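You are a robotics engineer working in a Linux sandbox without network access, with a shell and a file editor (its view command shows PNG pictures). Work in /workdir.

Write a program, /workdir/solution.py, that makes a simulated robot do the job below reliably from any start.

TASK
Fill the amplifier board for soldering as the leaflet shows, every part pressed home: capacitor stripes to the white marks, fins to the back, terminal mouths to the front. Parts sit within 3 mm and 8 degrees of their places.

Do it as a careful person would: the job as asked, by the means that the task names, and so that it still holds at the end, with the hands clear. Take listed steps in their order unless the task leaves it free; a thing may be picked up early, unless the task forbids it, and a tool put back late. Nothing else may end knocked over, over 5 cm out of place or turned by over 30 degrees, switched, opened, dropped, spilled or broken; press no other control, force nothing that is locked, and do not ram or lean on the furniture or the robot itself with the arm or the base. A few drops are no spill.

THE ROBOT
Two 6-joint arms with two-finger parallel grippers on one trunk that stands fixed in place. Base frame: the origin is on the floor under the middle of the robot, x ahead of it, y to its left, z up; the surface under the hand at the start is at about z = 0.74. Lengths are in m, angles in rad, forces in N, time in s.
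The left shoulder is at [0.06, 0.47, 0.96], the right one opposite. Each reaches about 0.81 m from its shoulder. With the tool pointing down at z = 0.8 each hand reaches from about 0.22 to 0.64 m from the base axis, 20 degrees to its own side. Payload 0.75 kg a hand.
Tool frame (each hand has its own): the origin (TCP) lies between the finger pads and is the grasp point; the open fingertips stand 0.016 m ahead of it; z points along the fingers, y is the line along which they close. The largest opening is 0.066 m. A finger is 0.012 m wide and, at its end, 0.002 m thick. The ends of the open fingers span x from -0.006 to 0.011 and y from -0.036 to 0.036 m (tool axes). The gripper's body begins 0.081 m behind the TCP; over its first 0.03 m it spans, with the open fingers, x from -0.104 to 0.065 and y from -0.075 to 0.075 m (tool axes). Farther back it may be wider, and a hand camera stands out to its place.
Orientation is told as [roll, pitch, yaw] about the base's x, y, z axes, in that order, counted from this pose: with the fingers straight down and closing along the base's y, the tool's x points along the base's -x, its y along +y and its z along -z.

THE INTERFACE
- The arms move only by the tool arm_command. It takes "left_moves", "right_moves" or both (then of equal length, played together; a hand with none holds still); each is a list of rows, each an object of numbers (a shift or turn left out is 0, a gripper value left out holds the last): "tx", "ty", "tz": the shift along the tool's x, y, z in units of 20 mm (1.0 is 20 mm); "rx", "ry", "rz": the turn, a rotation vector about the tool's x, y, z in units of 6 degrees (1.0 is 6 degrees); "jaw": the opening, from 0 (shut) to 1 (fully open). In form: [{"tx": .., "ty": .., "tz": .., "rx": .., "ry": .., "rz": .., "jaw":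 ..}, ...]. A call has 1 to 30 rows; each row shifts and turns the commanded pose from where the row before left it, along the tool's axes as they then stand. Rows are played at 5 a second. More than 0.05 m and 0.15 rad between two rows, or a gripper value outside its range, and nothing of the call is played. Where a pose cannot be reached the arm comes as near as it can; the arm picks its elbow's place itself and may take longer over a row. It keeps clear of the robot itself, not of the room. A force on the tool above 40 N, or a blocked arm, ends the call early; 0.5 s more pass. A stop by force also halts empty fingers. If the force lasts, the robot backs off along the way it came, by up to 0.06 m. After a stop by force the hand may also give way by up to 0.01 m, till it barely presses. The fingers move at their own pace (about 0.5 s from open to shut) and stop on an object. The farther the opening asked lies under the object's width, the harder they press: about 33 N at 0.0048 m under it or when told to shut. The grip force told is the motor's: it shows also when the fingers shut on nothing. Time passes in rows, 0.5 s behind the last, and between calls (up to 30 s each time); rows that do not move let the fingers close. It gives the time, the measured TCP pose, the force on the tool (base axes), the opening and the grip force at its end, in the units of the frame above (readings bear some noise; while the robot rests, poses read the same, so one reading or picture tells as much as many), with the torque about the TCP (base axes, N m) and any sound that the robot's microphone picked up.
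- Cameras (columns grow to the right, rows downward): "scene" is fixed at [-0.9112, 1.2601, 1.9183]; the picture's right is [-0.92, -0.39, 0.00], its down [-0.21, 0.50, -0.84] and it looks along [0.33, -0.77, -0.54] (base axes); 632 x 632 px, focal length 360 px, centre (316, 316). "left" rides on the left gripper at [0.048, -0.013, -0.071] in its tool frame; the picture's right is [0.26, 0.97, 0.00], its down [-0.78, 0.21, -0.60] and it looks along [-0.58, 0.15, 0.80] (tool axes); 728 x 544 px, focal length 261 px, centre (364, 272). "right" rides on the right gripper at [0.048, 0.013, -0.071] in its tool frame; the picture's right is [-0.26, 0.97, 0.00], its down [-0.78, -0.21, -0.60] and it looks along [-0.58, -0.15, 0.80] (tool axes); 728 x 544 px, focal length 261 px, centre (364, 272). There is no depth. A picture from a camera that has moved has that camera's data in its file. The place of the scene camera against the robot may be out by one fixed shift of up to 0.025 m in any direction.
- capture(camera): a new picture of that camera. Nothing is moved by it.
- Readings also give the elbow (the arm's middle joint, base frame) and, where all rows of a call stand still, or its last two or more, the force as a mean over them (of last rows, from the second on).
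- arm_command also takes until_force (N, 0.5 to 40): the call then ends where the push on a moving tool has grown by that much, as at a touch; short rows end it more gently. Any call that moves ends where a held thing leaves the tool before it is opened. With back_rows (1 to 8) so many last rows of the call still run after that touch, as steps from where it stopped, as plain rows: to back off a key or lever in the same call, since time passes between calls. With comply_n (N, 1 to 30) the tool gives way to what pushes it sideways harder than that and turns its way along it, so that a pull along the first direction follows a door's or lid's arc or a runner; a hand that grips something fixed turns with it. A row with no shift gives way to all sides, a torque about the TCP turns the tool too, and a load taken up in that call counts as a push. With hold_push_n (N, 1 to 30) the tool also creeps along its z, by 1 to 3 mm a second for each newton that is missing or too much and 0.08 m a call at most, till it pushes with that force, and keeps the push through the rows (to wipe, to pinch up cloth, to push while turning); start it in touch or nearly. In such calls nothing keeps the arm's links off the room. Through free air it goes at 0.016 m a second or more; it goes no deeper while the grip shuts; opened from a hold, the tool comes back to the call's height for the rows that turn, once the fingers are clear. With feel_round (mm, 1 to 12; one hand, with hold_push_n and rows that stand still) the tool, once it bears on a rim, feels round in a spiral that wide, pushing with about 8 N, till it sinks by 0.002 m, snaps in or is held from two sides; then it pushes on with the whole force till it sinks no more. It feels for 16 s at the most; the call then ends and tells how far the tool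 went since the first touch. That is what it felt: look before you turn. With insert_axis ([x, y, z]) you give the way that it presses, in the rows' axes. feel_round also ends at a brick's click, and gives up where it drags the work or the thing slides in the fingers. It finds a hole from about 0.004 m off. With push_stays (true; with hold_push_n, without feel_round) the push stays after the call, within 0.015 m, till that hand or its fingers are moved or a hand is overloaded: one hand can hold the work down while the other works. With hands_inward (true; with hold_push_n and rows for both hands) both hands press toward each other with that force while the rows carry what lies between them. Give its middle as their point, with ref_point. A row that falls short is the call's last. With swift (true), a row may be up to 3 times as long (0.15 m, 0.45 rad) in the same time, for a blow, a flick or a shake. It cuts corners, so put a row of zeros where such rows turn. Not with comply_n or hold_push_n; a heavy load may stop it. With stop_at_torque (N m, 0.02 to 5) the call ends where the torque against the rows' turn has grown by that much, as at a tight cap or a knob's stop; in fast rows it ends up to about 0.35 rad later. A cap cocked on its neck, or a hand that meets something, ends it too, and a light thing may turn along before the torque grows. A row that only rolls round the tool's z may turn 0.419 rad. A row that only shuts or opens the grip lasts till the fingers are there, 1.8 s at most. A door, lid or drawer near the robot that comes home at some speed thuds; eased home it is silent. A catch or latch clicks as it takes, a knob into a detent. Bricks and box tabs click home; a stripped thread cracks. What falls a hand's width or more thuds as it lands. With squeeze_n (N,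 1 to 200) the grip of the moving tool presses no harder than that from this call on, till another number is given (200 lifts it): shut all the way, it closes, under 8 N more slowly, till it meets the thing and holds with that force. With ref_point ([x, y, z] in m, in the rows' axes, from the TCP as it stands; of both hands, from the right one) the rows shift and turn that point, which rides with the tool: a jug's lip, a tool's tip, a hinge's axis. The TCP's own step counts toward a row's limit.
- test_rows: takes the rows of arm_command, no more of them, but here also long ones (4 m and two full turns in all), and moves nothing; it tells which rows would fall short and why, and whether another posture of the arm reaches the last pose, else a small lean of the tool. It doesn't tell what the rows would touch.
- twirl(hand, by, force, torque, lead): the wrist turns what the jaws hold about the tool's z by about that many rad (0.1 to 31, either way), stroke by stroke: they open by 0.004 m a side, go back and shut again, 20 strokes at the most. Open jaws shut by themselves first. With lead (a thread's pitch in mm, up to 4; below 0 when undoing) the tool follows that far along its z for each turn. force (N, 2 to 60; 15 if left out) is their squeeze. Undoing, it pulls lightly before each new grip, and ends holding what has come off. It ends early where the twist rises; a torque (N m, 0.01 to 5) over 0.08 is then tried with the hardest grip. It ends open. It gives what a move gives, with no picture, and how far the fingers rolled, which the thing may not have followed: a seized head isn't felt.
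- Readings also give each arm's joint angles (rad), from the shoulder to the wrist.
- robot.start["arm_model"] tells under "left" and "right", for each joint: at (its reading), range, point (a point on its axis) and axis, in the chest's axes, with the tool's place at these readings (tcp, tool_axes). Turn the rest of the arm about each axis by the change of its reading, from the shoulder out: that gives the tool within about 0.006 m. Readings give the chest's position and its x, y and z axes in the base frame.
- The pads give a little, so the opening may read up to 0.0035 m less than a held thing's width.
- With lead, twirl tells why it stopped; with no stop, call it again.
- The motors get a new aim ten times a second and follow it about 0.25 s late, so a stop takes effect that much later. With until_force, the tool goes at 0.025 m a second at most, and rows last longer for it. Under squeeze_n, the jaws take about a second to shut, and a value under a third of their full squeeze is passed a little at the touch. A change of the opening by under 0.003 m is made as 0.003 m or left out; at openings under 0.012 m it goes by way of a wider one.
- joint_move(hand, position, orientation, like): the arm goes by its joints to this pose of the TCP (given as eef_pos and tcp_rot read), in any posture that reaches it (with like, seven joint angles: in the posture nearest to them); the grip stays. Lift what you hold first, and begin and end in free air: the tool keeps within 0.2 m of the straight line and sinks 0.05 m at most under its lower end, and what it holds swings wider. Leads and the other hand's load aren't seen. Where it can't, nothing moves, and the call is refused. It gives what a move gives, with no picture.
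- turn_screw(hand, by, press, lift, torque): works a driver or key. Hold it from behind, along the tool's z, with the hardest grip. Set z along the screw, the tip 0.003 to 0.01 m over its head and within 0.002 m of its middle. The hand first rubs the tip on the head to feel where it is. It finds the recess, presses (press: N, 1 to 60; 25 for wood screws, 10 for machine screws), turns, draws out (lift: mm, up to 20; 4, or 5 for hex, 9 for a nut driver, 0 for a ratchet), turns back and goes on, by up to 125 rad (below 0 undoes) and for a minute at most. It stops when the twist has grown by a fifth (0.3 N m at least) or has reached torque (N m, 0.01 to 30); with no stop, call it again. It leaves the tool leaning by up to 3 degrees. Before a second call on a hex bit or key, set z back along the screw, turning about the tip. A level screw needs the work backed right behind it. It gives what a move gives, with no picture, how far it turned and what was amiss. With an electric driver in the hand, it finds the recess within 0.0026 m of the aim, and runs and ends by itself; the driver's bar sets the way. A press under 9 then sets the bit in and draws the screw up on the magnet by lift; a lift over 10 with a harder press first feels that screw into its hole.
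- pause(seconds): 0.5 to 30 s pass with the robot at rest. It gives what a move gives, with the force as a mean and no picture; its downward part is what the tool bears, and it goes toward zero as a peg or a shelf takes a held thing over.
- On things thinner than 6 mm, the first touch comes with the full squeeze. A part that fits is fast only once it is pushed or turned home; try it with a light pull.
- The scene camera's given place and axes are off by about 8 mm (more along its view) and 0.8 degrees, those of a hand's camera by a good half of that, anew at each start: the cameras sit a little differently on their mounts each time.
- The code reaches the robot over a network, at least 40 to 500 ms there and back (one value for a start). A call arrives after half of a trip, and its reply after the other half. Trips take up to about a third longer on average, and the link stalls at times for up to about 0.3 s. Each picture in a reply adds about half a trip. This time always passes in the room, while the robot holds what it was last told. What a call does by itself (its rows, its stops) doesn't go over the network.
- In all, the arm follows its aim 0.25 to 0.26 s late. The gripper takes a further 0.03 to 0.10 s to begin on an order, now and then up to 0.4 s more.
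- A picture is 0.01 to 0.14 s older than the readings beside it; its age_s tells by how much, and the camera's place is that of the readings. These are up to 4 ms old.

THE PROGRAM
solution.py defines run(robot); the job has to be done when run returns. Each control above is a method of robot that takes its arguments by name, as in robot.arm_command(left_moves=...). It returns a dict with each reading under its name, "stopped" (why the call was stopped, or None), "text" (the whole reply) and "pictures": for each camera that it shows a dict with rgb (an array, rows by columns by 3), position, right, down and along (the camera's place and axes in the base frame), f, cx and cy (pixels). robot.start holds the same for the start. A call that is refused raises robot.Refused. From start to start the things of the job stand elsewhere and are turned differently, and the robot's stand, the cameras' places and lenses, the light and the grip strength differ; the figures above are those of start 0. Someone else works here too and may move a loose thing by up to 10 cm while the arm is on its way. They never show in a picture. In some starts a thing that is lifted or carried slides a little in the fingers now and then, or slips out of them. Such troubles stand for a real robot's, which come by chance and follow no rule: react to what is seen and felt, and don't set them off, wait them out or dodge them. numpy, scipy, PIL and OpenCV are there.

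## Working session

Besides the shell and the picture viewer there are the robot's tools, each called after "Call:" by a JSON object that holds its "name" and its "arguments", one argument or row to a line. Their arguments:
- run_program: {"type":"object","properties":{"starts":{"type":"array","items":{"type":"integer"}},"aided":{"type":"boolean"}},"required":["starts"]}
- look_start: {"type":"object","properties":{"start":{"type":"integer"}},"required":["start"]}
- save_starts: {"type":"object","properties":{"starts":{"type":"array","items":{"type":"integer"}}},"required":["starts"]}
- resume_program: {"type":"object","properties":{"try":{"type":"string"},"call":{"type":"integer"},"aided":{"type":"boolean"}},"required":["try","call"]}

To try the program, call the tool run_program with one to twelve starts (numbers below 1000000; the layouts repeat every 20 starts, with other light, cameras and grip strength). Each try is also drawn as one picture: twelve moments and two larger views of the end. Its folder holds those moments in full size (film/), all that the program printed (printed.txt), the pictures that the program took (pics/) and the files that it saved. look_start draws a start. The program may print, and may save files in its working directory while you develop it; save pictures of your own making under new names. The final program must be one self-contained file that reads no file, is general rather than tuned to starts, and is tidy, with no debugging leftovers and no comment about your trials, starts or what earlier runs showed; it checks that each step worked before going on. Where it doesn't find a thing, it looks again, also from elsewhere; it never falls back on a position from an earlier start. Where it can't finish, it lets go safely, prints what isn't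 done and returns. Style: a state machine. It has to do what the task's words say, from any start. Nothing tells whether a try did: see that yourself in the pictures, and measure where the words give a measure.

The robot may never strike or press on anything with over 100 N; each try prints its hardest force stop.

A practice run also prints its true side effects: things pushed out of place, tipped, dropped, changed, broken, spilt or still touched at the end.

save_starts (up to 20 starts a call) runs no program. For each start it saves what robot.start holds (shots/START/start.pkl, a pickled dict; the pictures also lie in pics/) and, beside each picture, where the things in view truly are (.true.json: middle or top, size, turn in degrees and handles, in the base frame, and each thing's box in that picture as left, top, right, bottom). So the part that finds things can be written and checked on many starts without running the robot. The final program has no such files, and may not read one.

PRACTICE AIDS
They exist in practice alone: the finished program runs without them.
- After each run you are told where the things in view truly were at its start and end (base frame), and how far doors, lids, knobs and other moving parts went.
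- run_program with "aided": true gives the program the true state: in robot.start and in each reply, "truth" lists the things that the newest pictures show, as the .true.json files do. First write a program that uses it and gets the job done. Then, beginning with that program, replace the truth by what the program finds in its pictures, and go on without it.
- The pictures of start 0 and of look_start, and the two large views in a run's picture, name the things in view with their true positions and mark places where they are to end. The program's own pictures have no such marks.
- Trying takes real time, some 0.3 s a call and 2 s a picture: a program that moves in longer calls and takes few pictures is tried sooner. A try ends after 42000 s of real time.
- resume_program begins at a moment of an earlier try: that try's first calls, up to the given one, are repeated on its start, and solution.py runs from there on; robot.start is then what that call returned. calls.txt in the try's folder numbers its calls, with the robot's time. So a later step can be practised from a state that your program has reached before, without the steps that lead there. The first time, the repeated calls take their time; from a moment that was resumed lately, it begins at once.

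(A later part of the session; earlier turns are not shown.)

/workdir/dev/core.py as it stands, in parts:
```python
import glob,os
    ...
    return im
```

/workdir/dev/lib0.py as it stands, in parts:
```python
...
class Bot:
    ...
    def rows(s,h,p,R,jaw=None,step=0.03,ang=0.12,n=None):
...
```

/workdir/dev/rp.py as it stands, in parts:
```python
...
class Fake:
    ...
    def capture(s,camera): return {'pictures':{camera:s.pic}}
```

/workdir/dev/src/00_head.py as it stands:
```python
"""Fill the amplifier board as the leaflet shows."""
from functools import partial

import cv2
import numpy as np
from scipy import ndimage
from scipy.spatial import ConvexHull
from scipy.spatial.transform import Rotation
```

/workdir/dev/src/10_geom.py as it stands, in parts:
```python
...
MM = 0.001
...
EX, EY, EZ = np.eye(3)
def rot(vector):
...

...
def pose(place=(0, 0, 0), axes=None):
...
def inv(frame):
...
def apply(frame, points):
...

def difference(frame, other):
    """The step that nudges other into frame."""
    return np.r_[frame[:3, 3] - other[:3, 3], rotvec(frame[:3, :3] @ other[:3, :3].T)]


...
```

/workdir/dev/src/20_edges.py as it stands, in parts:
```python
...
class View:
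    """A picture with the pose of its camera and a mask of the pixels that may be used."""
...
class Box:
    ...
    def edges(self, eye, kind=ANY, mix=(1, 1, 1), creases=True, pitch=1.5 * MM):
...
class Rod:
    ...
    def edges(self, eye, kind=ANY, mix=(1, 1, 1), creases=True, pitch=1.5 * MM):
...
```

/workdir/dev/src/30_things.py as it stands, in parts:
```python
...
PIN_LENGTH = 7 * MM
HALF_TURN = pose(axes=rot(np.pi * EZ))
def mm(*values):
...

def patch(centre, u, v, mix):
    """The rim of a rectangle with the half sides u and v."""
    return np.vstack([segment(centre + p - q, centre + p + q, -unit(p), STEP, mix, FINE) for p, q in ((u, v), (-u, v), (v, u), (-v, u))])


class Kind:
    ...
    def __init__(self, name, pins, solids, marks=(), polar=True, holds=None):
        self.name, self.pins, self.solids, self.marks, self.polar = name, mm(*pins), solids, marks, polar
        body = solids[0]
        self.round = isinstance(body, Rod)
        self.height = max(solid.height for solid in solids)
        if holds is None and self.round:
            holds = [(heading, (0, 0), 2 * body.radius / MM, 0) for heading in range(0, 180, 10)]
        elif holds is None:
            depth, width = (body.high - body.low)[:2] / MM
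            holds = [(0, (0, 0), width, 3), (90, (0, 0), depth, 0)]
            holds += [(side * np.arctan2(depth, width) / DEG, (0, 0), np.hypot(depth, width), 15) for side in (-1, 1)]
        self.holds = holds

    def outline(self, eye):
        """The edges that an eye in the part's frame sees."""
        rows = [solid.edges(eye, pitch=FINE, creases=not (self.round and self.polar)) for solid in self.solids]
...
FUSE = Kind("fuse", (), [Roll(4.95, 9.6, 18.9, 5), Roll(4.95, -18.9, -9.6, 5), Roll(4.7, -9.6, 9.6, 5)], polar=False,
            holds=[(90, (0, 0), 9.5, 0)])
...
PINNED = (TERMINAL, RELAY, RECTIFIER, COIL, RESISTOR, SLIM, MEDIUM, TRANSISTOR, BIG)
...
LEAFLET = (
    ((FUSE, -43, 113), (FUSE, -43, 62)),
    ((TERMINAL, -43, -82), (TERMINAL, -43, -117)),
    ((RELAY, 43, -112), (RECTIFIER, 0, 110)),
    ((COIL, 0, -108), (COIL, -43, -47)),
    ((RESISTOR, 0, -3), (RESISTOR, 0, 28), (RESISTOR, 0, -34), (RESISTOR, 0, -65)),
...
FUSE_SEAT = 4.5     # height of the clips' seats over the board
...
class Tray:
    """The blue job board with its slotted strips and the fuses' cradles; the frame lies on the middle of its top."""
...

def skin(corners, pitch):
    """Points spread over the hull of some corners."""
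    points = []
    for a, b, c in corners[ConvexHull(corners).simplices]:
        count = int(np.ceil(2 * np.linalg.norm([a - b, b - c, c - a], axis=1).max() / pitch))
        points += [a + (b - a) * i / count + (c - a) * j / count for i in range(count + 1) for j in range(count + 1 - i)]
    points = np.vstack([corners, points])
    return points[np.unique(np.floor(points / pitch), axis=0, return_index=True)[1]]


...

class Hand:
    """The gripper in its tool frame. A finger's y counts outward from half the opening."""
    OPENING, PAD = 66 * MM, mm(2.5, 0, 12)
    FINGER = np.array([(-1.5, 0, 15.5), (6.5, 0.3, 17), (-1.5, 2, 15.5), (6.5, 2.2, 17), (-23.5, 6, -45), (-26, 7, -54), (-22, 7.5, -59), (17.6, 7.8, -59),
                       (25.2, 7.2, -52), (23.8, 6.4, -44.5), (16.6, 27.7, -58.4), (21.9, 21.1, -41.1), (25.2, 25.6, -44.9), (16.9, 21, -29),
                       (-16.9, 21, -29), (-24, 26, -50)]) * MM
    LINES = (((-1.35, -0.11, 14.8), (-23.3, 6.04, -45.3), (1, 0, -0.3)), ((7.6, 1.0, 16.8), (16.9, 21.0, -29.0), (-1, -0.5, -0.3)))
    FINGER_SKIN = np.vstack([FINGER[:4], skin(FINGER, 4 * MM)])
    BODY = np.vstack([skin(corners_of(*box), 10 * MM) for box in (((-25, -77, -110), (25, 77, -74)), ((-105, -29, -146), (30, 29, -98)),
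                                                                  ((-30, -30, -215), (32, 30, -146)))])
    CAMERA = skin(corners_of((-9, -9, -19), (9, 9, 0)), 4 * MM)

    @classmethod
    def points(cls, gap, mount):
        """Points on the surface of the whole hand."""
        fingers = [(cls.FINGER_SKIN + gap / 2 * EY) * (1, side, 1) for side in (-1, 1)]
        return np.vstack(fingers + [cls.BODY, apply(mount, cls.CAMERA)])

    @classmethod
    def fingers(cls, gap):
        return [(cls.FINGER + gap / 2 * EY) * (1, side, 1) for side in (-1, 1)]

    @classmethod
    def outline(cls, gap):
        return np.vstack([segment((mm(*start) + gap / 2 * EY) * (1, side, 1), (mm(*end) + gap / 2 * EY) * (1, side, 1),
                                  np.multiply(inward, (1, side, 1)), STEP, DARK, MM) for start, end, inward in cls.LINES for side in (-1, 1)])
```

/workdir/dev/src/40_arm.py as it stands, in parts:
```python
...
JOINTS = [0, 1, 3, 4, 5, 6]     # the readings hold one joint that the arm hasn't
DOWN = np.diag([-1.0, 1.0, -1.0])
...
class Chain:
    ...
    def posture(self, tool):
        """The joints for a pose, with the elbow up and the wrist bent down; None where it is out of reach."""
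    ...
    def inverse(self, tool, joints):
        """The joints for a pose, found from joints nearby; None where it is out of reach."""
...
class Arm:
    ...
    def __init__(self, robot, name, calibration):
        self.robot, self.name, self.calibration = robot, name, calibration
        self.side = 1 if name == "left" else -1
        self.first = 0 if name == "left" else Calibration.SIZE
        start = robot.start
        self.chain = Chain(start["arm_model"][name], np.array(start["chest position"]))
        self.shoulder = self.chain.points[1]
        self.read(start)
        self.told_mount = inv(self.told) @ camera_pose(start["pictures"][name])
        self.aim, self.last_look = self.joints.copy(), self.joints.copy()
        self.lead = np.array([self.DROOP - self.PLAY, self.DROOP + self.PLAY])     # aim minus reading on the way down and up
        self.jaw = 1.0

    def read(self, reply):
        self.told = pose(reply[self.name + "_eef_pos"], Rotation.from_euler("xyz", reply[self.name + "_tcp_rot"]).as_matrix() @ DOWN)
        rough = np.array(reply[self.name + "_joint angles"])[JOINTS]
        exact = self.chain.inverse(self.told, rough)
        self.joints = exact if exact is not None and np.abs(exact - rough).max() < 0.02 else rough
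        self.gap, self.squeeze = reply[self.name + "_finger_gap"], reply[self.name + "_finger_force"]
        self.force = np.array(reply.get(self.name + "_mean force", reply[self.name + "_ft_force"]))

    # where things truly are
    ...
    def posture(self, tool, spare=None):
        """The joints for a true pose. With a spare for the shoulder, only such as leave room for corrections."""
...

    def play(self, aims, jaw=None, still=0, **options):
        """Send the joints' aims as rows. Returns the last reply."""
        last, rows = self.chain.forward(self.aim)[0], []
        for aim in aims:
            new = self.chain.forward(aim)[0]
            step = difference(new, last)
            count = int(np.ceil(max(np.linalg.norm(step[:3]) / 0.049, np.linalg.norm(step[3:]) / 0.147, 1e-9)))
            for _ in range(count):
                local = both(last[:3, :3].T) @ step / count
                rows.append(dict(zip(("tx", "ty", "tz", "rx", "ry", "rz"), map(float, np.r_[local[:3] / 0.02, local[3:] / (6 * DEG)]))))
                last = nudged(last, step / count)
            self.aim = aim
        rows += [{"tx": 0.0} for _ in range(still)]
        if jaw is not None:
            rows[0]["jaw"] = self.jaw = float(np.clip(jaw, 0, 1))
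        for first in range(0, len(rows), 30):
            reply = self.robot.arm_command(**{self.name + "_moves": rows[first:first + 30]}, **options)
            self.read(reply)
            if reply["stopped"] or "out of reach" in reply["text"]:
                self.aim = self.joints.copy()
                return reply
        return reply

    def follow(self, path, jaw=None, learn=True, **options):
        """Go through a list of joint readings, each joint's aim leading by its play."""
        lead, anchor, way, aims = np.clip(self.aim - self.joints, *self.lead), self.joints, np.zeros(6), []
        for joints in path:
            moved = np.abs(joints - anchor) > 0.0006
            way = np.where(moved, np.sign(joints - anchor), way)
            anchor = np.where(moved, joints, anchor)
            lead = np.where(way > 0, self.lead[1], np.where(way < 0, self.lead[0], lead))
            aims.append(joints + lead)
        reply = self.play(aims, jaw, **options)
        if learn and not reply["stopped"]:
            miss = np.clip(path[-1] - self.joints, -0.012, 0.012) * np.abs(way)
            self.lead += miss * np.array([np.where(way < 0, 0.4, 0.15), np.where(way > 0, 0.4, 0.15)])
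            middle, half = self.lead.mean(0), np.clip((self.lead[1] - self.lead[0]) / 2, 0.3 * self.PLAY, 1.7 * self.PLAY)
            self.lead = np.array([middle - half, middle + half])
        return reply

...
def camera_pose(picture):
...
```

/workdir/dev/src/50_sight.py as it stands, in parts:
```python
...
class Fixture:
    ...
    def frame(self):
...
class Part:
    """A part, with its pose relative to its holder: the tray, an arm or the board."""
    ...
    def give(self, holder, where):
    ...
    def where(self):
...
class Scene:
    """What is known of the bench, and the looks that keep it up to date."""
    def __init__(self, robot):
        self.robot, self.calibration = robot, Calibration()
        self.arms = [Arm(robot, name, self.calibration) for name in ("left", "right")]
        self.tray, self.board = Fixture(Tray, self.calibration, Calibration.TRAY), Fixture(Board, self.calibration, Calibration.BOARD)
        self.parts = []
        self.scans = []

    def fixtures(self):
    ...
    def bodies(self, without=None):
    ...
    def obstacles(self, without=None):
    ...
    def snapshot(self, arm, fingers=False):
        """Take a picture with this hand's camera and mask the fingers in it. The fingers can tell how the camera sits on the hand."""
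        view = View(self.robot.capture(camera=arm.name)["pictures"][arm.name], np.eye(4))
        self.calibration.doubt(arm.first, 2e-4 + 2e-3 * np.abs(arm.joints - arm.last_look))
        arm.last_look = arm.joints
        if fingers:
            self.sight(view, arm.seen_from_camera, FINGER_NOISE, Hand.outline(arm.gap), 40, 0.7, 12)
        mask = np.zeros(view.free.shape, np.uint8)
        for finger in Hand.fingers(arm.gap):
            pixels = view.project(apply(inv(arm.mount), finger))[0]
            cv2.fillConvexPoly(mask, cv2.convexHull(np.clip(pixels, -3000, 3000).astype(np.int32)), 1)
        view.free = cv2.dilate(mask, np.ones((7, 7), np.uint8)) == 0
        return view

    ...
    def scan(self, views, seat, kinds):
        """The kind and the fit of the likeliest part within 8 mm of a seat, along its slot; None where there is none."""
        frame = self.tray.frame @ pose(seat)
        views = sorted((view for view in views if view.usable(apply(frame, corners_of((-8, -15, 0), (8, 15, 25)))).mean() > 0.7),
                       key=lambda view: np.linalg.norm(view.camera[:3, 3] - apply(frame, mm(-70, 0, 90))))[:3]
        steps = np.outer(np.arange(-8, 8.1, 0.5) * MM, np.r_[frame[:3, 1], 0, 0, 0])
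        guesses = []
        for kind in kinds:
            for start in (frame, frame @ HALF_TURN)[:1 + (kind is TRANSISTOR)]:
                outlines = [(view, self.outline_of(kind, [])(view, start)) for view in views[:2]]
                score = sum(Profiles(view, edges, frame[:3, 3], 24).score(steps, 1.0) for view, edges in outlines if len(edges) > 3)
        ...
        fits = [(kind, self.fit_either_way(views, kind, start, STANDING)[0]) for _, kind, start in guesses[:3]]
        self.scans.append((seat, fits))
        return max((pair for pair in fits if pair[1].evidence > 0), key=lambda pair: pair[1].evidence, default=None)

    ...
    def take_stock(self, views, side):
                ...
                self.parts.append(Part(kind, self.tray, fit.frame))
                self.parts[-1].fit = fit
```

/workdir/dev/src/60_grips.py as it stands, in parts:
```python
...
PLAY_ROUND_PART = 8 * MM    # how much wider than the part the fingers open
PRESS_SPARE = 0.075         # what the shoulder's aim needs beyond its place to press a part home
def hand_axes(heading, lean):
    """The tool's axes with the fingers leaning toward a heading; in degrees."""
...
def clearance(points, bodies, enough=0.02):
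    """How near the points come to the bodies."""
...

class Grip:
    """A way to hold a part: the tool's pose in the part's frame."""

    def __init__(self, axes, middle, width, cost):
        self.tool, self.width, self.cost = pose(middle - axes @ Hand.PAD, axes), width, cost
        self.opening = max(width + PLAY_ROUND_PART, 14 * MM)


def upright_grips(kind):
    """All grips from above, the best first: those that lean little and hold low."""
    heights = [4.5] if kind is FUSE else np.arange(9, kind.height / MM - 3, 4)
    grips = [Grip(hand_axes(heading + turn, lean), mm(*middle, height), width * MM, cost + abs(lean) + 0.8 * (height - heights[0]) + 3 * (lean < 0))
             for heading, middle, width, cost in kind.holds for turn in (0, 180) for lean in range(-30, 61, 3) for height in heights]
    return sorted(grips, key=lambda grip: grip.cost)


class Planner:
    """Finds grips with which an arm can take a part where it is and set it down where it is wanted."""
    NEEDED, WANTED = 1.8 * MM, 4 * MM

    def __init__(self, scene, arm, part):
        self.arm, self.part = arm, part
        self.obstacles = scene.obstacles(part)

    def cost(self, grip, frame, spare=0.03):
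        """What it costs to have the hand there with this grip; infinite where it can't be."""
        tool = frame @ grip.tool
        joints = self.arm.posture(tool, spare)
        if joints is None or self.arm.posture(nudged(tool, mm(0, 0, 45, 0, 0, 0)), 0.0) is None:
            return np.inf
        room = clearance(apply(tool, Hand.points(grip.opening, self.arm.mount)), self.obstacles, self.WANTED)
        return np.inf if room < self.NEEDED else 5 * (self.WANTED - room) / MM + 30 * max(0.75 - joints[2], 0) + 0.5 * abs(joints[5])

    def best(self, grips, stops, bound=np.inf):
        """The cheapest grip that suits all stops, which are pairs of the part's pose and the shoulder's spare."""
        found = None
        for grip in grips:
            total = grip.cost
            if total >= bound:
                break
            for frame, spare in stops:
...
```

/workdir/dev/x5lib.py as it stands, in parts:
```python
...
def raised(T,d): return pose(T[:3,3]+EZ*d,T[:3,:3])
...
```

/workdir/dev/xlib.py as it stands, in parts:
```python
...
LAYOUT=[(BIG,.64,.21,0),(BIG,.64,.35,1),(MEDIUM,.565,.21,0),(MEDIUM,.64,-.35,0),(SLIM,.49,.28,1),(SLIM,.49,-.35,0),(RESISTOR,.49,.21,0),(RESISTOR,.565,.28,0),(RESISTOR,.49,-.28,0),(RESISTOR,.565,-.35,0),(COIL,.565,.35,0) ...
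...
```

```bash
cd /workdir/dev && cp -r src old/src4 && python3 - <<'E'
import re
def sub(f,a,b):
    s=open(f).read(); assert s.count(a)==1,(f,a,s.count(a)); open(f,'w').write(s.replace(a,b))
sub('src/00_head.py','from functools import partial\n','from enum import Enum, auto\nfrom functools import lru_cache, partial\n')
sub('src/00_head.py','from scipy.spatial import ConvexHull\n','from scipy.optimize import linear_sum_assignment\nfrom scipy.spatial import ConvexHull\n')
sub('src/10_geom.py','def difference(','''def raised(frame, height):
    return pose(frame[:3, 3] + height * EZ, frame[:3, :3])


def difference(''')
# arm
sub('src/40_arm.py','''        self.read(start)
        self.told_mount''','''        self.sounds = ""
        self.read(start)
        self.told_mount''')
sub('src/40_arm.py','''        self.told = pose(reply[self.name + "_eef_pos"], Rotation.from_euler("xyz", reply[self.name + "_tcp_rot"]).as_matrix() @ DOWN)
        rough = np.array(reply[self.name + "_joint angles"])[JOINTS]
        exact = self.chain.inverse(self.told, rough)
        self.joints = exact if exact is not None and np.abs(exact - rough).max() < 0.02 else rough
        self.gap, self.squeeze = reply[self.name + "_finger_gap"], reply[self.name + "_finger_force"]
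        self.force = np.array(reply.get(self.name + "_mean force", reply[self.name + "_ft_force"]))
''','''        self.joints = np.array(reply[self.name + "_joint angles"])[JOINTS]
        self.refine(pose(reply[self.name + "_eef_pos"], Rotation.from_euler("xyz", reply[self.name + "_tcp_rot"]).as_matrix() @ DOWN))
        self.gap = reply[self.name + "_finger_gap"]
        self.force = np.array(reply.get(self.name + "_mean force", reply[self.name + "_ft_force"]))
        self.sounds += str(reply.get("heard", ""))

    def refine(self, told):
        """Take the joints from a told pose of the tool, which is given more finely than they are."""
        exact = self.chain.inverse(told, self.joints)
        if exact is not None and np.abs(exact - self.joints).max() < 0.04:
            self.joints = exact
        self.told = told
''')
sub('src/40_arm.py','''        self.jaw = 1.0

''','''
''')
sub('src/40_arm.py','''    def play(self, aims, jaw=None, still=0, **options):
        """Send the joints' aims as rows. Returns the last reply."""''','''    def play(self, aims, opening=None, still=0):
        """Send the joints' aims as rows. Returns whether they were played to the end."""''')
sub('src/40_arm.py','''        if jaw is not None:
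            rows[0]["jaw"] = self.jaw = float(np.clip(jaw, 0, 1))
        for first in range(0, len(rows), 30):
            reply = self.robot.arm_command(**{self.name + "_moves": rows[first:first + 30]}, **options)
            self.read(reply)
            if reply["stopped"] or "out of reach" in reply["text"]:
                self.aim = self.joints.copy()
                return reply
        return reply

    def follow(self, path, jaw=None, learn=True, **options):''','''        if opening is not None:
            rows[0]["jaw"] = float(np.clip(opening / Hand.OPENING, 0, 1))
        for first in range(0, len(rows), 30):
            reply = self.robot.arm_command(**{self.name + "_moves": rows[first:first + 30]})
            self.read(reply)
            if reply["stopped"] or "out of reach" in reply["text"]:
                self.aim = self.joints.copy()
                return False
        return True

    def follow(self, path, opening=None, still=0, learn=True):''')
sub('src/40_arm.py','''        reply = self.play(aims, jaw, **options)
        if learn and not reply["stopped"]:''','''        played = self.play(aims, opening, still)
        if learn and played:''')
sub('src/40_arm.py','''            self.lead = np.array([middle - half, middle + half])
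        return reply''','''            self.lead = np.array([middle - half, middle + half])
        return played''')
# sight
sub('src/50_sight.py','''        view = View(self.robot.capture(camera=arm.name)["pictures"][arm.name], np.eye(4))
''','''        for _ in range(3):      # again while the arm is still coming to rest
            picture, before = self.robot.capture(camera=arm.name)["pictures"][arm.name], arm.told
            arm.refine(camera_pose(picture) @ inv(arm.told_mount))
            if np.linalg.norm(arm.told[:3, 3] - before[:3, 3]) < 1.5 * MM:
                break
        view = View(picture, np.eye(4))
''')
sub('src/50_sight.py','''        self.scans = []
''','')
sub('src/50_sight.py','''        self.scans.append((seat, fits))
''','')
sub('src/50_sight.py','''
                self.parts[-1].fit = fit''','')
sub('src/60_grips.py','def upright_grips','@lru_cache(maxsize=None)\ndef upright_grips')
E
sed -n 1,60p src/30_things.py | grep -n "def skin" ; python3 -c "
from core import *
for k in PINNED+(FUSE,): print(k.name,len(upright_grips(k)),k.height)"
```

```text
terminal block 496 0.019
relay 992 0.0251
rectifier 372 0.021
coil 3348 0.0211
resistor 992 0.026000000000000002
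slim capacitor 3348 0.02352
medium capacitor 5580 0.031458
transistor 2232 0.032200000000000006
big capacitor 8928 0.041159999999999995
fuse 62 0.009949999999999999
```

```bash
cd /workdir/dev && python3 - <<'E'
def sub(f,a,b):
    s=open(f).read(); assert s.count(a)==1,(f,a,s.count(a)); open(f,'w').write(s.replace(a,b))
s=open('src/30_things.py').read()
i=s.index('def skin('); j=s.index('class Hand:')
blk=s[i:j]; s=s[:i]+s[j:]
s=s.replace('def patch(',blk+'def patch(')
s=s.replace('''        self.holds = holds
''','''        self.holds = holds
        rim = np.vstack([solid.edges(10 * np.array(eye))[:, 0:3] for solid in solids for eye in ((1, 1, 1), (-1, -1, -1))])
        self.skin = skin(np.vstack([rim] + [y * EY - PIN_LENGTH * EZ for y in self.pins]), 4 * MM)
''')
open('src/30_things.py','w').write(s)
s=open('src/60_grips.py').read()
s=s[:s.index('class Grip:')]+'''class Grip:
    """A way to hold a part: the tool's pose in the part's frame."""

    def __init__(self, tool, width, cost=0.0):
        self.tool, self.width, self.cost = tool, width, cost
        self.opening = max(width + PLAY_ROUND_PART, 14 * MM)


@lru_cache(maxsize=None)
def upright_grips(kind):
    """All grips from above, the best first: those that lean little and hold low."""
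    heights = [4.5] if kind is FUSE else np.arange(9, kind.height / MM - 3, 4)
    grips = [Grip(pose(mm(*middle, height), hand_axes(heading + turn, lean)) @ pose(-Hand.PAD), width * MM,
                  cost + abs(lean) + 0.8 * (height - heights[0]) + 3 * (lean < 0))
             for heading, middle, width, cost in kind.holds for turn in (0, 180) for lean in range(-30, 61, 3) for height in heights]
    return sorted(grips, key=lambda grip: grip.cost)


class Errand:
    """One carry: an arm takes a part with a grip and sets it on a seat of the tray or the board."""

    def __init__(self, part, arm, grip, fixture, seat):
        self.part, self.arm, self.grip, self.fixture, self.seat = part, arm, grip, fixture, seat

    @property
    def goal(self):
        return self.fixture.frame @ self.seat


class Planner:
    """Finds the arm and the grip with which a part can be taken where it is and set down where it is wanted."""
    NEEDED, WANTED = 1.8 * MM, 4 * MM

    def __init__(self, scene, part):
        self.scene, self.part = scene, part
        self.obstacles = scene.obstacles(part)

    def cost(self, arm, grip, frame, spare=0.03, needed=NEEDED):
        """What it costs to have the hand there with this grip; infinite where it can't be."""
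        tool = frame @ grip.tool
        joints = arm.posture(tool, spare)
        if joints is None or arm.posture(raised(tool, 45 * MM), 0.0) is None:
            return np.inf
        room = clearance(apply(tool, Hand.points(grip.opening, arm.mount)), self.obstacles, self.WANTED)
        return np.inf if room < needed else 5 * (self.WANTED - room) / MM + 30 * max(0.75 - joints[2], 0) + 0.5 * abs(joints[5])

    def options(self, grips, frames, spare=0.03):
        """The ways to hold the part in one of these poses, the cheapest first, as (cost, arm, grip, number of the pose)."""
        found, cheapest = [], np.inf
        for grip in grips:
            if grip.cost > cheapest + 45:
                break
            for arm in self.scene.arms:
                for number, frame in enumerate(frames):
                    found.append((grip.cost + self.cost(arm, grip, frame, spare), arm, grip, number))
                    cheapest = min(cheapest, found[-1][0])
        return sorted((option for option in found if option[0] < np.inf), key=lambda option: option[0])

    def cheapest(self, options, frame, bound=np.inf):
        """The cheapest of the options that suit another pose as well, with its cost in all."""
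        found = None
        for option in options:
            cost, arm, grip, _ = option
            if cost >= bound:
                break
            cost += self.cost(arm, grip, frame)
            if cost < bound:
                found, bound = option, cost
        return found, bound

    def free_seats(self):
        """The seats on the tray that have room for the part."""
        kind, tray, others = self.part.kind, self.scene.tray.frame, self.scene.bodies(self.part)
        spots = [mm(x, side * y, Tray.TOP) for x in Tray.ROWS for side in (-1, 1) for y in range(Tray.SLOT[0] + 20, Tray.SLOT[1] - 19, 25)]
        spots = [mm(x, y, Tray.CRADLE_SEAT) for x, y in Tray.CRADLES] if kind is FUSE else spots
        seats = [pose(spot) @ turn for spot in spots for turn in (np.eye(4), HALF_TURN)]
        return [seat for seat in seats if clearance(apply(tray @ seat, kind.skin), others) > 12 * MM]

    def route(self, seats):
        """The first errand on the way to one of these seats on the board: straight there, or to a seat on the tray for a new grip."""
        part, tray, board = self.part, self.scene.tray, self.scene.board
        grips = upright_grips(part.kind)
        puts = self.options(grips, [board.frame @ seat for seat in seats], PRESS_SPARE)
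        put, _ = self.cheapest(puts, part.where)
        if put:
            return Errand(part, put[1], put[2], board, seats[put[3]])
        takes, errand, bound = self.options(grips, [part.where]), None, np.inf
        for stop in self.free_seats() if takes else ():
            put, second = self.cheapest(puts, tray.frame @ stop, bound - takes[0][0] / 2)
            take, first = self.cheapest(takes, tray.frame @ stop, 2 * (bound - second)) if put else (None, None)
            if take:
                errand, bound = Errand(part, take[1], take[2], tray, stop), first / 2 + second
        return errand
'''
open('src/60_grips.py','w').write(s)
E
cat > pl2.py <<'E'
from core import *
import pickle,time
exec(open('xlib.py').read().split('class Rec')[0])
class Fake:
    start=pickle.load(open('../shots/2/start.pkl','rb')); Refused=Exception
sc=Scene(Fake()); sc.tray.rough=pose((.565,0,.752)); sc.board.rough=pose((.574,0,.7918))
sc.parts=[Part(k,sc.tray,pose((x,y,.7645 if k is not FUSE else .7584),rot(EZ*np.pi*f))) for k,x,y,f in LAYOUT]
def desc(g):
    R=g.tool[:3,:3]; return 'heading %4.0f lean %3.0f h %2.0f w %2.0f'%(np.degrees(np.arctan2(-R[0,1],R[1,1])),np.degrees(np.arcsin(R[2,0]*-1)),apply(g.tool,Hand.PAD)[2]*1e3,g.width*1e3)
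if __name__=='__main__':
  for step in LEAFLET:
    for n,(kind,px,py) in enumerate(step):
        seat=pose(mm(px,py,FUSE_SEAT if kind is FUSE else 0)); seats=[seat,seat@HALF_TURN][:2-kind.polar]
        free=[p for p in sc.parts if p.kind is kind and p.holder is sc.tray]; opn=[q for q in step[n:] if q[0] is kind]
        r,c=linear_sum_assignment([[np.sum((apply(sc.board.frame,mm(x,y,0))-p.where[:3,3])**2) for p in free] for _,x,y in opn]); part=free[c[0]]
        while part.holder is sc.tray:
            t=time.time(); P=Planner(sc,part); e=P.route(seats)
            if e is None: print(kind.name,'NO ROUTE'); part.give(sc.board,sc.board.frame@seat); break
            print('%-17s'%kind.name,px,py,part.where[:2,3],e.arm.name,desc(e.grip),'->',e.goal[:2,3],e.goal[0,0].round(),'costs %.0f %.0f %.0f'%(e.grip.cost,P.cost(e.arm,e.grip,part.where),P.cost(e.arm,e.grip,e.goal)),'t %.0f'%(time.time()-t),flush=True)
            part.give(e.fixture,e.goal)
E
timeout 550 python3 pl2.py
```

```text
fuse              -43 113 [0.46 0.04] left heading  -90 lean   3 h  5 w 10 -> [0.53 0.11] 1.0 costs 3 0 3 t 0
fuse              -43 62 [ 0.46 -0.04] left heading  -90 lean  24 h  5 w 10 -> [0.53 0.06] 1.0 costs 24 5 5 t 0
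terminal block    -43 -82 [ 0.49 -0.21] right heading  -90 lean -12 h  9 w 13 -> [ 0.53 -0.08] 1.0 costs 15 1 1 t 0
terminal block    -43 -117 [ 0.56 -0.28] right heading  -90 lean  -0 h  9 w 13 -> [ 0.53 -0.12] 1.0 costs 0 1 4 t 1
relay             43 -112 [ 0.64 -0.28] right heading  180 lean   9 h 13 w 29 -> [ 0.49 -0.23] -1.0 costs 15 0 0 t 2
relay             43 -112 [ 0.49 -0.23] right heading  180 lean -27 h 13 w 29 -> [ 0.62 -0.11] 1.0 costs 36 0 1 t 0
rectifier         0 110 [0.49 0.35] left heading   90 lean -21 h  9 w  6 -> [0.57 0.11] 1.0 costs 24 1 3 t 0
coil              0 -108 [ 0.56 -0.21] right heading   30 lean  12 h 13 w 18 -> [ 0.57 -0.11] 1.0 costs 15 0 3 t 5
coil              -43 -47 [0.56 0.35] left heading  -50 lean  33 h 13 w 18 -> [ 0.53 -0.05] 1.0 costs 36 1 2 t 6
resistor          0 -3 [0.49 0.21] left heading  -90 lean  -0 h  9 w 10 -> [0.56 0.33] 1.0 costs 0 1 1 t 3
resistor          0 -3 [0.56 0.33] left heading  -36 lean  33 h 13 w 17 -> [ 0.57 -0.  ] 1.0 costs 51 1 2 t 1
resistor          0 28 [0.56 0.28] left heading  -36 lean  27 h 13 w 17 -> [0.57 0.03] 1.0 costs 45 0 1 t 1
resistor          0 -34 [ 0.49 -0.28] right heading   -0 lean  36 h 13 w 14 -> [ 0.57 -0.03] 1.0 costs 42 1 4 t 1
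resistor          0 -65 [ 0.56 -0.35] right heading   -0 lean  27 h 13 w 14 -> [ 0.57 -0.07] 1.0 costs 33 0 4 t 1
slim capacitor    0 62 [0.49 0.28] left heading  150 lean -21 h  9 w 13 -> [0.57 0.06] 1.0 costs 24 0 1 t 2
slim capacitor    -43 -15 [ 0.49 -0.35] right heading   60 lean  21 h 13 w 13 -> [ 0.53 -0.01] 1.0 costs 24 1 2 t 3
medium capacitor  43 23 [ 0.64 -0.35] right heading   40 lean  48 h 25 w 18 -> [0.62 0.02] 1.0 costs 61 1 2 t 1
medium capacitor  -43 18 [0.56 0.21] left heading  -40 lean  21 h 13 w 18 -> [0.53 0.02] 1.0 costs 24 0 0 t 5
transistor        41 -20 [0.64 0.28] left heading   -0 lean   9 h 13 w 24 -> [0.56 0.35] 1.0 costs 15 1 0 t 3
transistor        41 -20 [0.56 0.35] left heading  -41 lean  48 h 29 w 25 -> [ 0.61 -0.02] 1.0 costs 79 1 10 t 0
transistor        41 -64 [ 0.64 -0.21] right heading   -0 lean  39 h 13 w 24 -> [ 0.61 -0.06] 1.0 costs 45 1 4 t 1
big capacitor     43 66 [0.64 0.21] left heading  -30 lean  30 h 13 w 30 -> [0.62 0.07] 1.0 costs 33 0 1 t 3
big capacitor     43 113 [0.64 0.35] left heading  -30 lean  -0 h  9 w 30 -> [0.49 0.23] 1.0 costs 0 4 0 t 14
big capacitor     43 113 [0.49 0.23] left heading  -30 lean  21 h 13 w 30 -> [0.62 0.11] 1.0 costs 24 0 3 t 4
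```

```bash
cd /workdir/dev && python3 - <<'E'
s=open('src/60_grips.py').read()
s=s[:s.index('    def route(self, seats):')]+'''    def puts(self, place):
        return self.options(upright_grips(self.part.kind), [self.scene.board.frame @ seat for seat in place.seats], PRESS_SPARE)

    def route(self, place, puts):
        """The first errand on the way to a place on the board: straight there, or to a seat on the tray for a new grip."""
        part, tray = self.part, self.scene.tray
        put, _ = self.cheapest(puts, part.where)
        if put:
            return Errand(part, put[1], put[2], self.scene.board, place.seats[put[3]])
        takes, errand, bound = self.options(upright_grips(part.kind), [part.where]), None, np.inf
        for stop in self.free_seats() if takes else ():
            put, second = self.cheapest(puts, tray.frame @ stop, bound - takes[0][0] / 2)
            take, first = self.cheapest(takes, tray.frame @ stop, 2 * (bound - second)) if put else (None, None)
            if take:
                errand, bound = Errand(part, take[1], take[2], tray, stop), first / 2 + second
        return errand


def next_errand(scene, places, parts):
    """Pair parts of one kind with places so that the grips are good, and plan for the first place. None where there is no way."""
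    planners = [Planner(scene, part) for part in parts]
    puts = [planners[0].puts(place) for place in places]
    costs = np.empty((len(places), len(parts)))
    for (i, j), _ in np.ndenumerate(costs):
        distance = np.linalg.norm((scene.board.frame @ places[i].seats[0] - parts[j].where)[:3, 3])
        costs[i, j] = min(planners[j].cheapest(puts[i], parts[j].where)[1], 150) + 200 * distance ** 2 - 1000 * (distance < 10 * MM)
    costs[0] -= 1000        # the first place gets a part even where there are too few
    partner = linear_sum_assignment(costs)[1][0]
    routes = (planners[j].route(places[0], puts[0]) for j in sorted(range(len(parts)), key=lambda j: j != partner))
    return next(filter(None, routes), None)
'''
s=s.replace('''class Errand:''','''class Place:
    """A place on the board: its seats, which are one or both ways round, and the part that is pressed home in it."""

    def __init__(self, kind, x, y):
        seat = pose(mm(x, y, FUSE_SEAT if kind is FUSE else 0))
        self.kind, self.seats = kind, [seat] if kind.polar else [seat, seat @ HALF_TURN]
        self.part, self.failures = None, 0


class Errand:''')
open('src/60_grips.py','w').write(s)
s=open('pl2.py').read()
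s=s[:s.index("if __name__")]+'''if __name__=='__main__':
  for step in LEAFLET:
    places=[Place(*p) for p in step]
    while places:
        kind=places[0].kind; t=time.time()
        e=next_errand(sc,[p for p in places if p.kind is kind],[p for p in sc.parts if p.kind is kind and p.holder is sc.tray]); part=e.part; P=Planner(sc,part)
        print('%-17s'%kind.name,places[0].seats[0][:2,3],part.where[:2,3],e.arm.name,desc(e.grip),'->',e.goal[:2,3],e.goal[0,0].round(),'costs %.0f %.0f %.0f'%(e.grip.cost,P.cost(e.arm,e.grip,part.where),P.cost(e.arm,e.grip,e.goal)),'t %.0f'%(time.time()-t),flush=True)
        part.give(e.fixture,e.goal)
        if e.fixture is sc.board: places.pop(0)
'''
open('pl2.py','w').write(s)
E
timeout 550 python3 pl2.py
```

```text
fuse              [-0.04  0.11] [0.46 0.04] left heading  -90 lean   3 h  5 w 10 -> [0.53 0.11] 1.0 costs 3 0 3 t 0
fuse              [-0.04  0.06] [ 0.46 -0.04] left heading  -90 lean  24 h  5 w 10 -> [0.53 0.06] 1.0 costs 24 5 5 t 0
terminal block    [-0.04 -0.08] [ 0.49 -0.21] right heading  -90 lean -12 h  9 w 13 -> [ 0.53 -0.08] 1.0 costs 15 1 1 t 1
terminal block    [-0.04 -0.12] [ 0.56 -0.28] right heading  -90 lean  -0 h  9 w 13 -> [ 0.53 -0.12] 1.0 costs 0 1 4 t 1
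relay             [ 0.04 -0.11] [ 0.64 -0.28] right heading  180 lean   9 h 13 w 29 -> [ 0.49 -0.23] -1.0 costs 15 0 0 t 2
relay             [ 0.04 -0.11] [ 0.49 -0.23] right heading  180 lean -27 h 13 w 29 -> [ 0.62 -0.11] 1.0 costs 36 0 1 t 0
rectifier         [0.   0.11] [0.49 0.35] left heading   90 lean -21 h  9 w  6 -> [0.57 0.11] 1.0 costs 24 1 3 t 0
coil              [ 0.   -0.11] [ 0.56 -0.21] right heading   30 lean  12 h 13 w 18 -> [ 0.57 -0.11] 1.0 costs 15 0 3 t 10
coil              [-0.04 -0.05] [0.56 0.35] left heading  -50 lean  33 h 13 w 18 -> [ 0.53 -0.05] 1.0 costs 36 1 2 t 6
resistor          [ 0. -0.] [0.56 0.28] left heading  -36 lean  33 h 13 w 17 -> [ 0.57 -0.  ] 1.0 costs 51 0 2 t 3
resistor          [0.   0.03] [0.49 0.21] left heading  -36 lean  27 h 13 w 17 -> [0.57 0.03] 1.0 costs 45 0 1 t 3
resistor          [ 0.   -0.03] [ 0.56 -0.35] right heading   36 lean  27 h 13 w 17 -> [ 0.57 -0.03] 1.0 costs 45 0 0 t 2
resistor          [ 0.   -0.07] [ 0.49 -0.28] right heading   -0 lean  27 h 13 w 14 -> [ 0.57 -0.07] 1.0 costs 33 1 4 t 1
slim capacitor    [0.   0.06] [0.49 0.28] left heading  150 lean -21 h  9 w 13 -> [0.57 0.06] 1.0 costs 24 0 1 t 5
slim capacitor    [-0.04 -0.01] [ 0.49 -0.35] right heading   60 lean  21 h 13 w 13 -> [ 0.53 -0.01] 1.0 costs 24 1 2 t 3
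medium capacitor  [0.04 0.02] [0.56 0.21] left heading  -50 lean  39 h 21 w 18 -> [0.62 0.02] 1.0 costs 49 1 1 t 6
medium capacitor  [-0.04  0.02] [ 0.64 -0.35] right heading   60 lean  27 h 13 w 18 -> [0.53 0.02] 1.0 costs 30 1 3 t 5
transistor        [ 0.04 -0.02] [0.64 0.28] left heading   -0 lean   9 h 13 w 24 -> [0.56 0.35] 1.0 costs 15 1 0 t 4
transistor        [ 0.04 -0.02] [0.56 0.35] left heading  -41 lean  48 h 29 w 25 -> [ 0.61 -0.02] 1.0 costs 79 1 10 t 1
transistor        [ 0.04 -0.06] [ 0.64 -0.21] right heading   -0 lean  39 h 13 w 24 -> [ 0.61 -0.06] 1.0 costs 45 1 4 t 1
big capacitor     [0.04 0.07] [0.64 0.35] left heading  -30 lean  -0 h  9 w 30 -> [0.56 0.21] 1.0 costs 0 4 0 t 17
big capacitor     [0.04 0.07] [0.56 0.21] left heading  -30 lean  30 h 13 w 30 -> [0.62 0.07] 1.0 costs 33 0 1 t 7
big capacitor     [0.04 0.11] [0.64 0.21] left heading  -30 lean  21 h 13 w 30 -> [0.62 0.11] 1.0 costs 24 0 3 t 4
```

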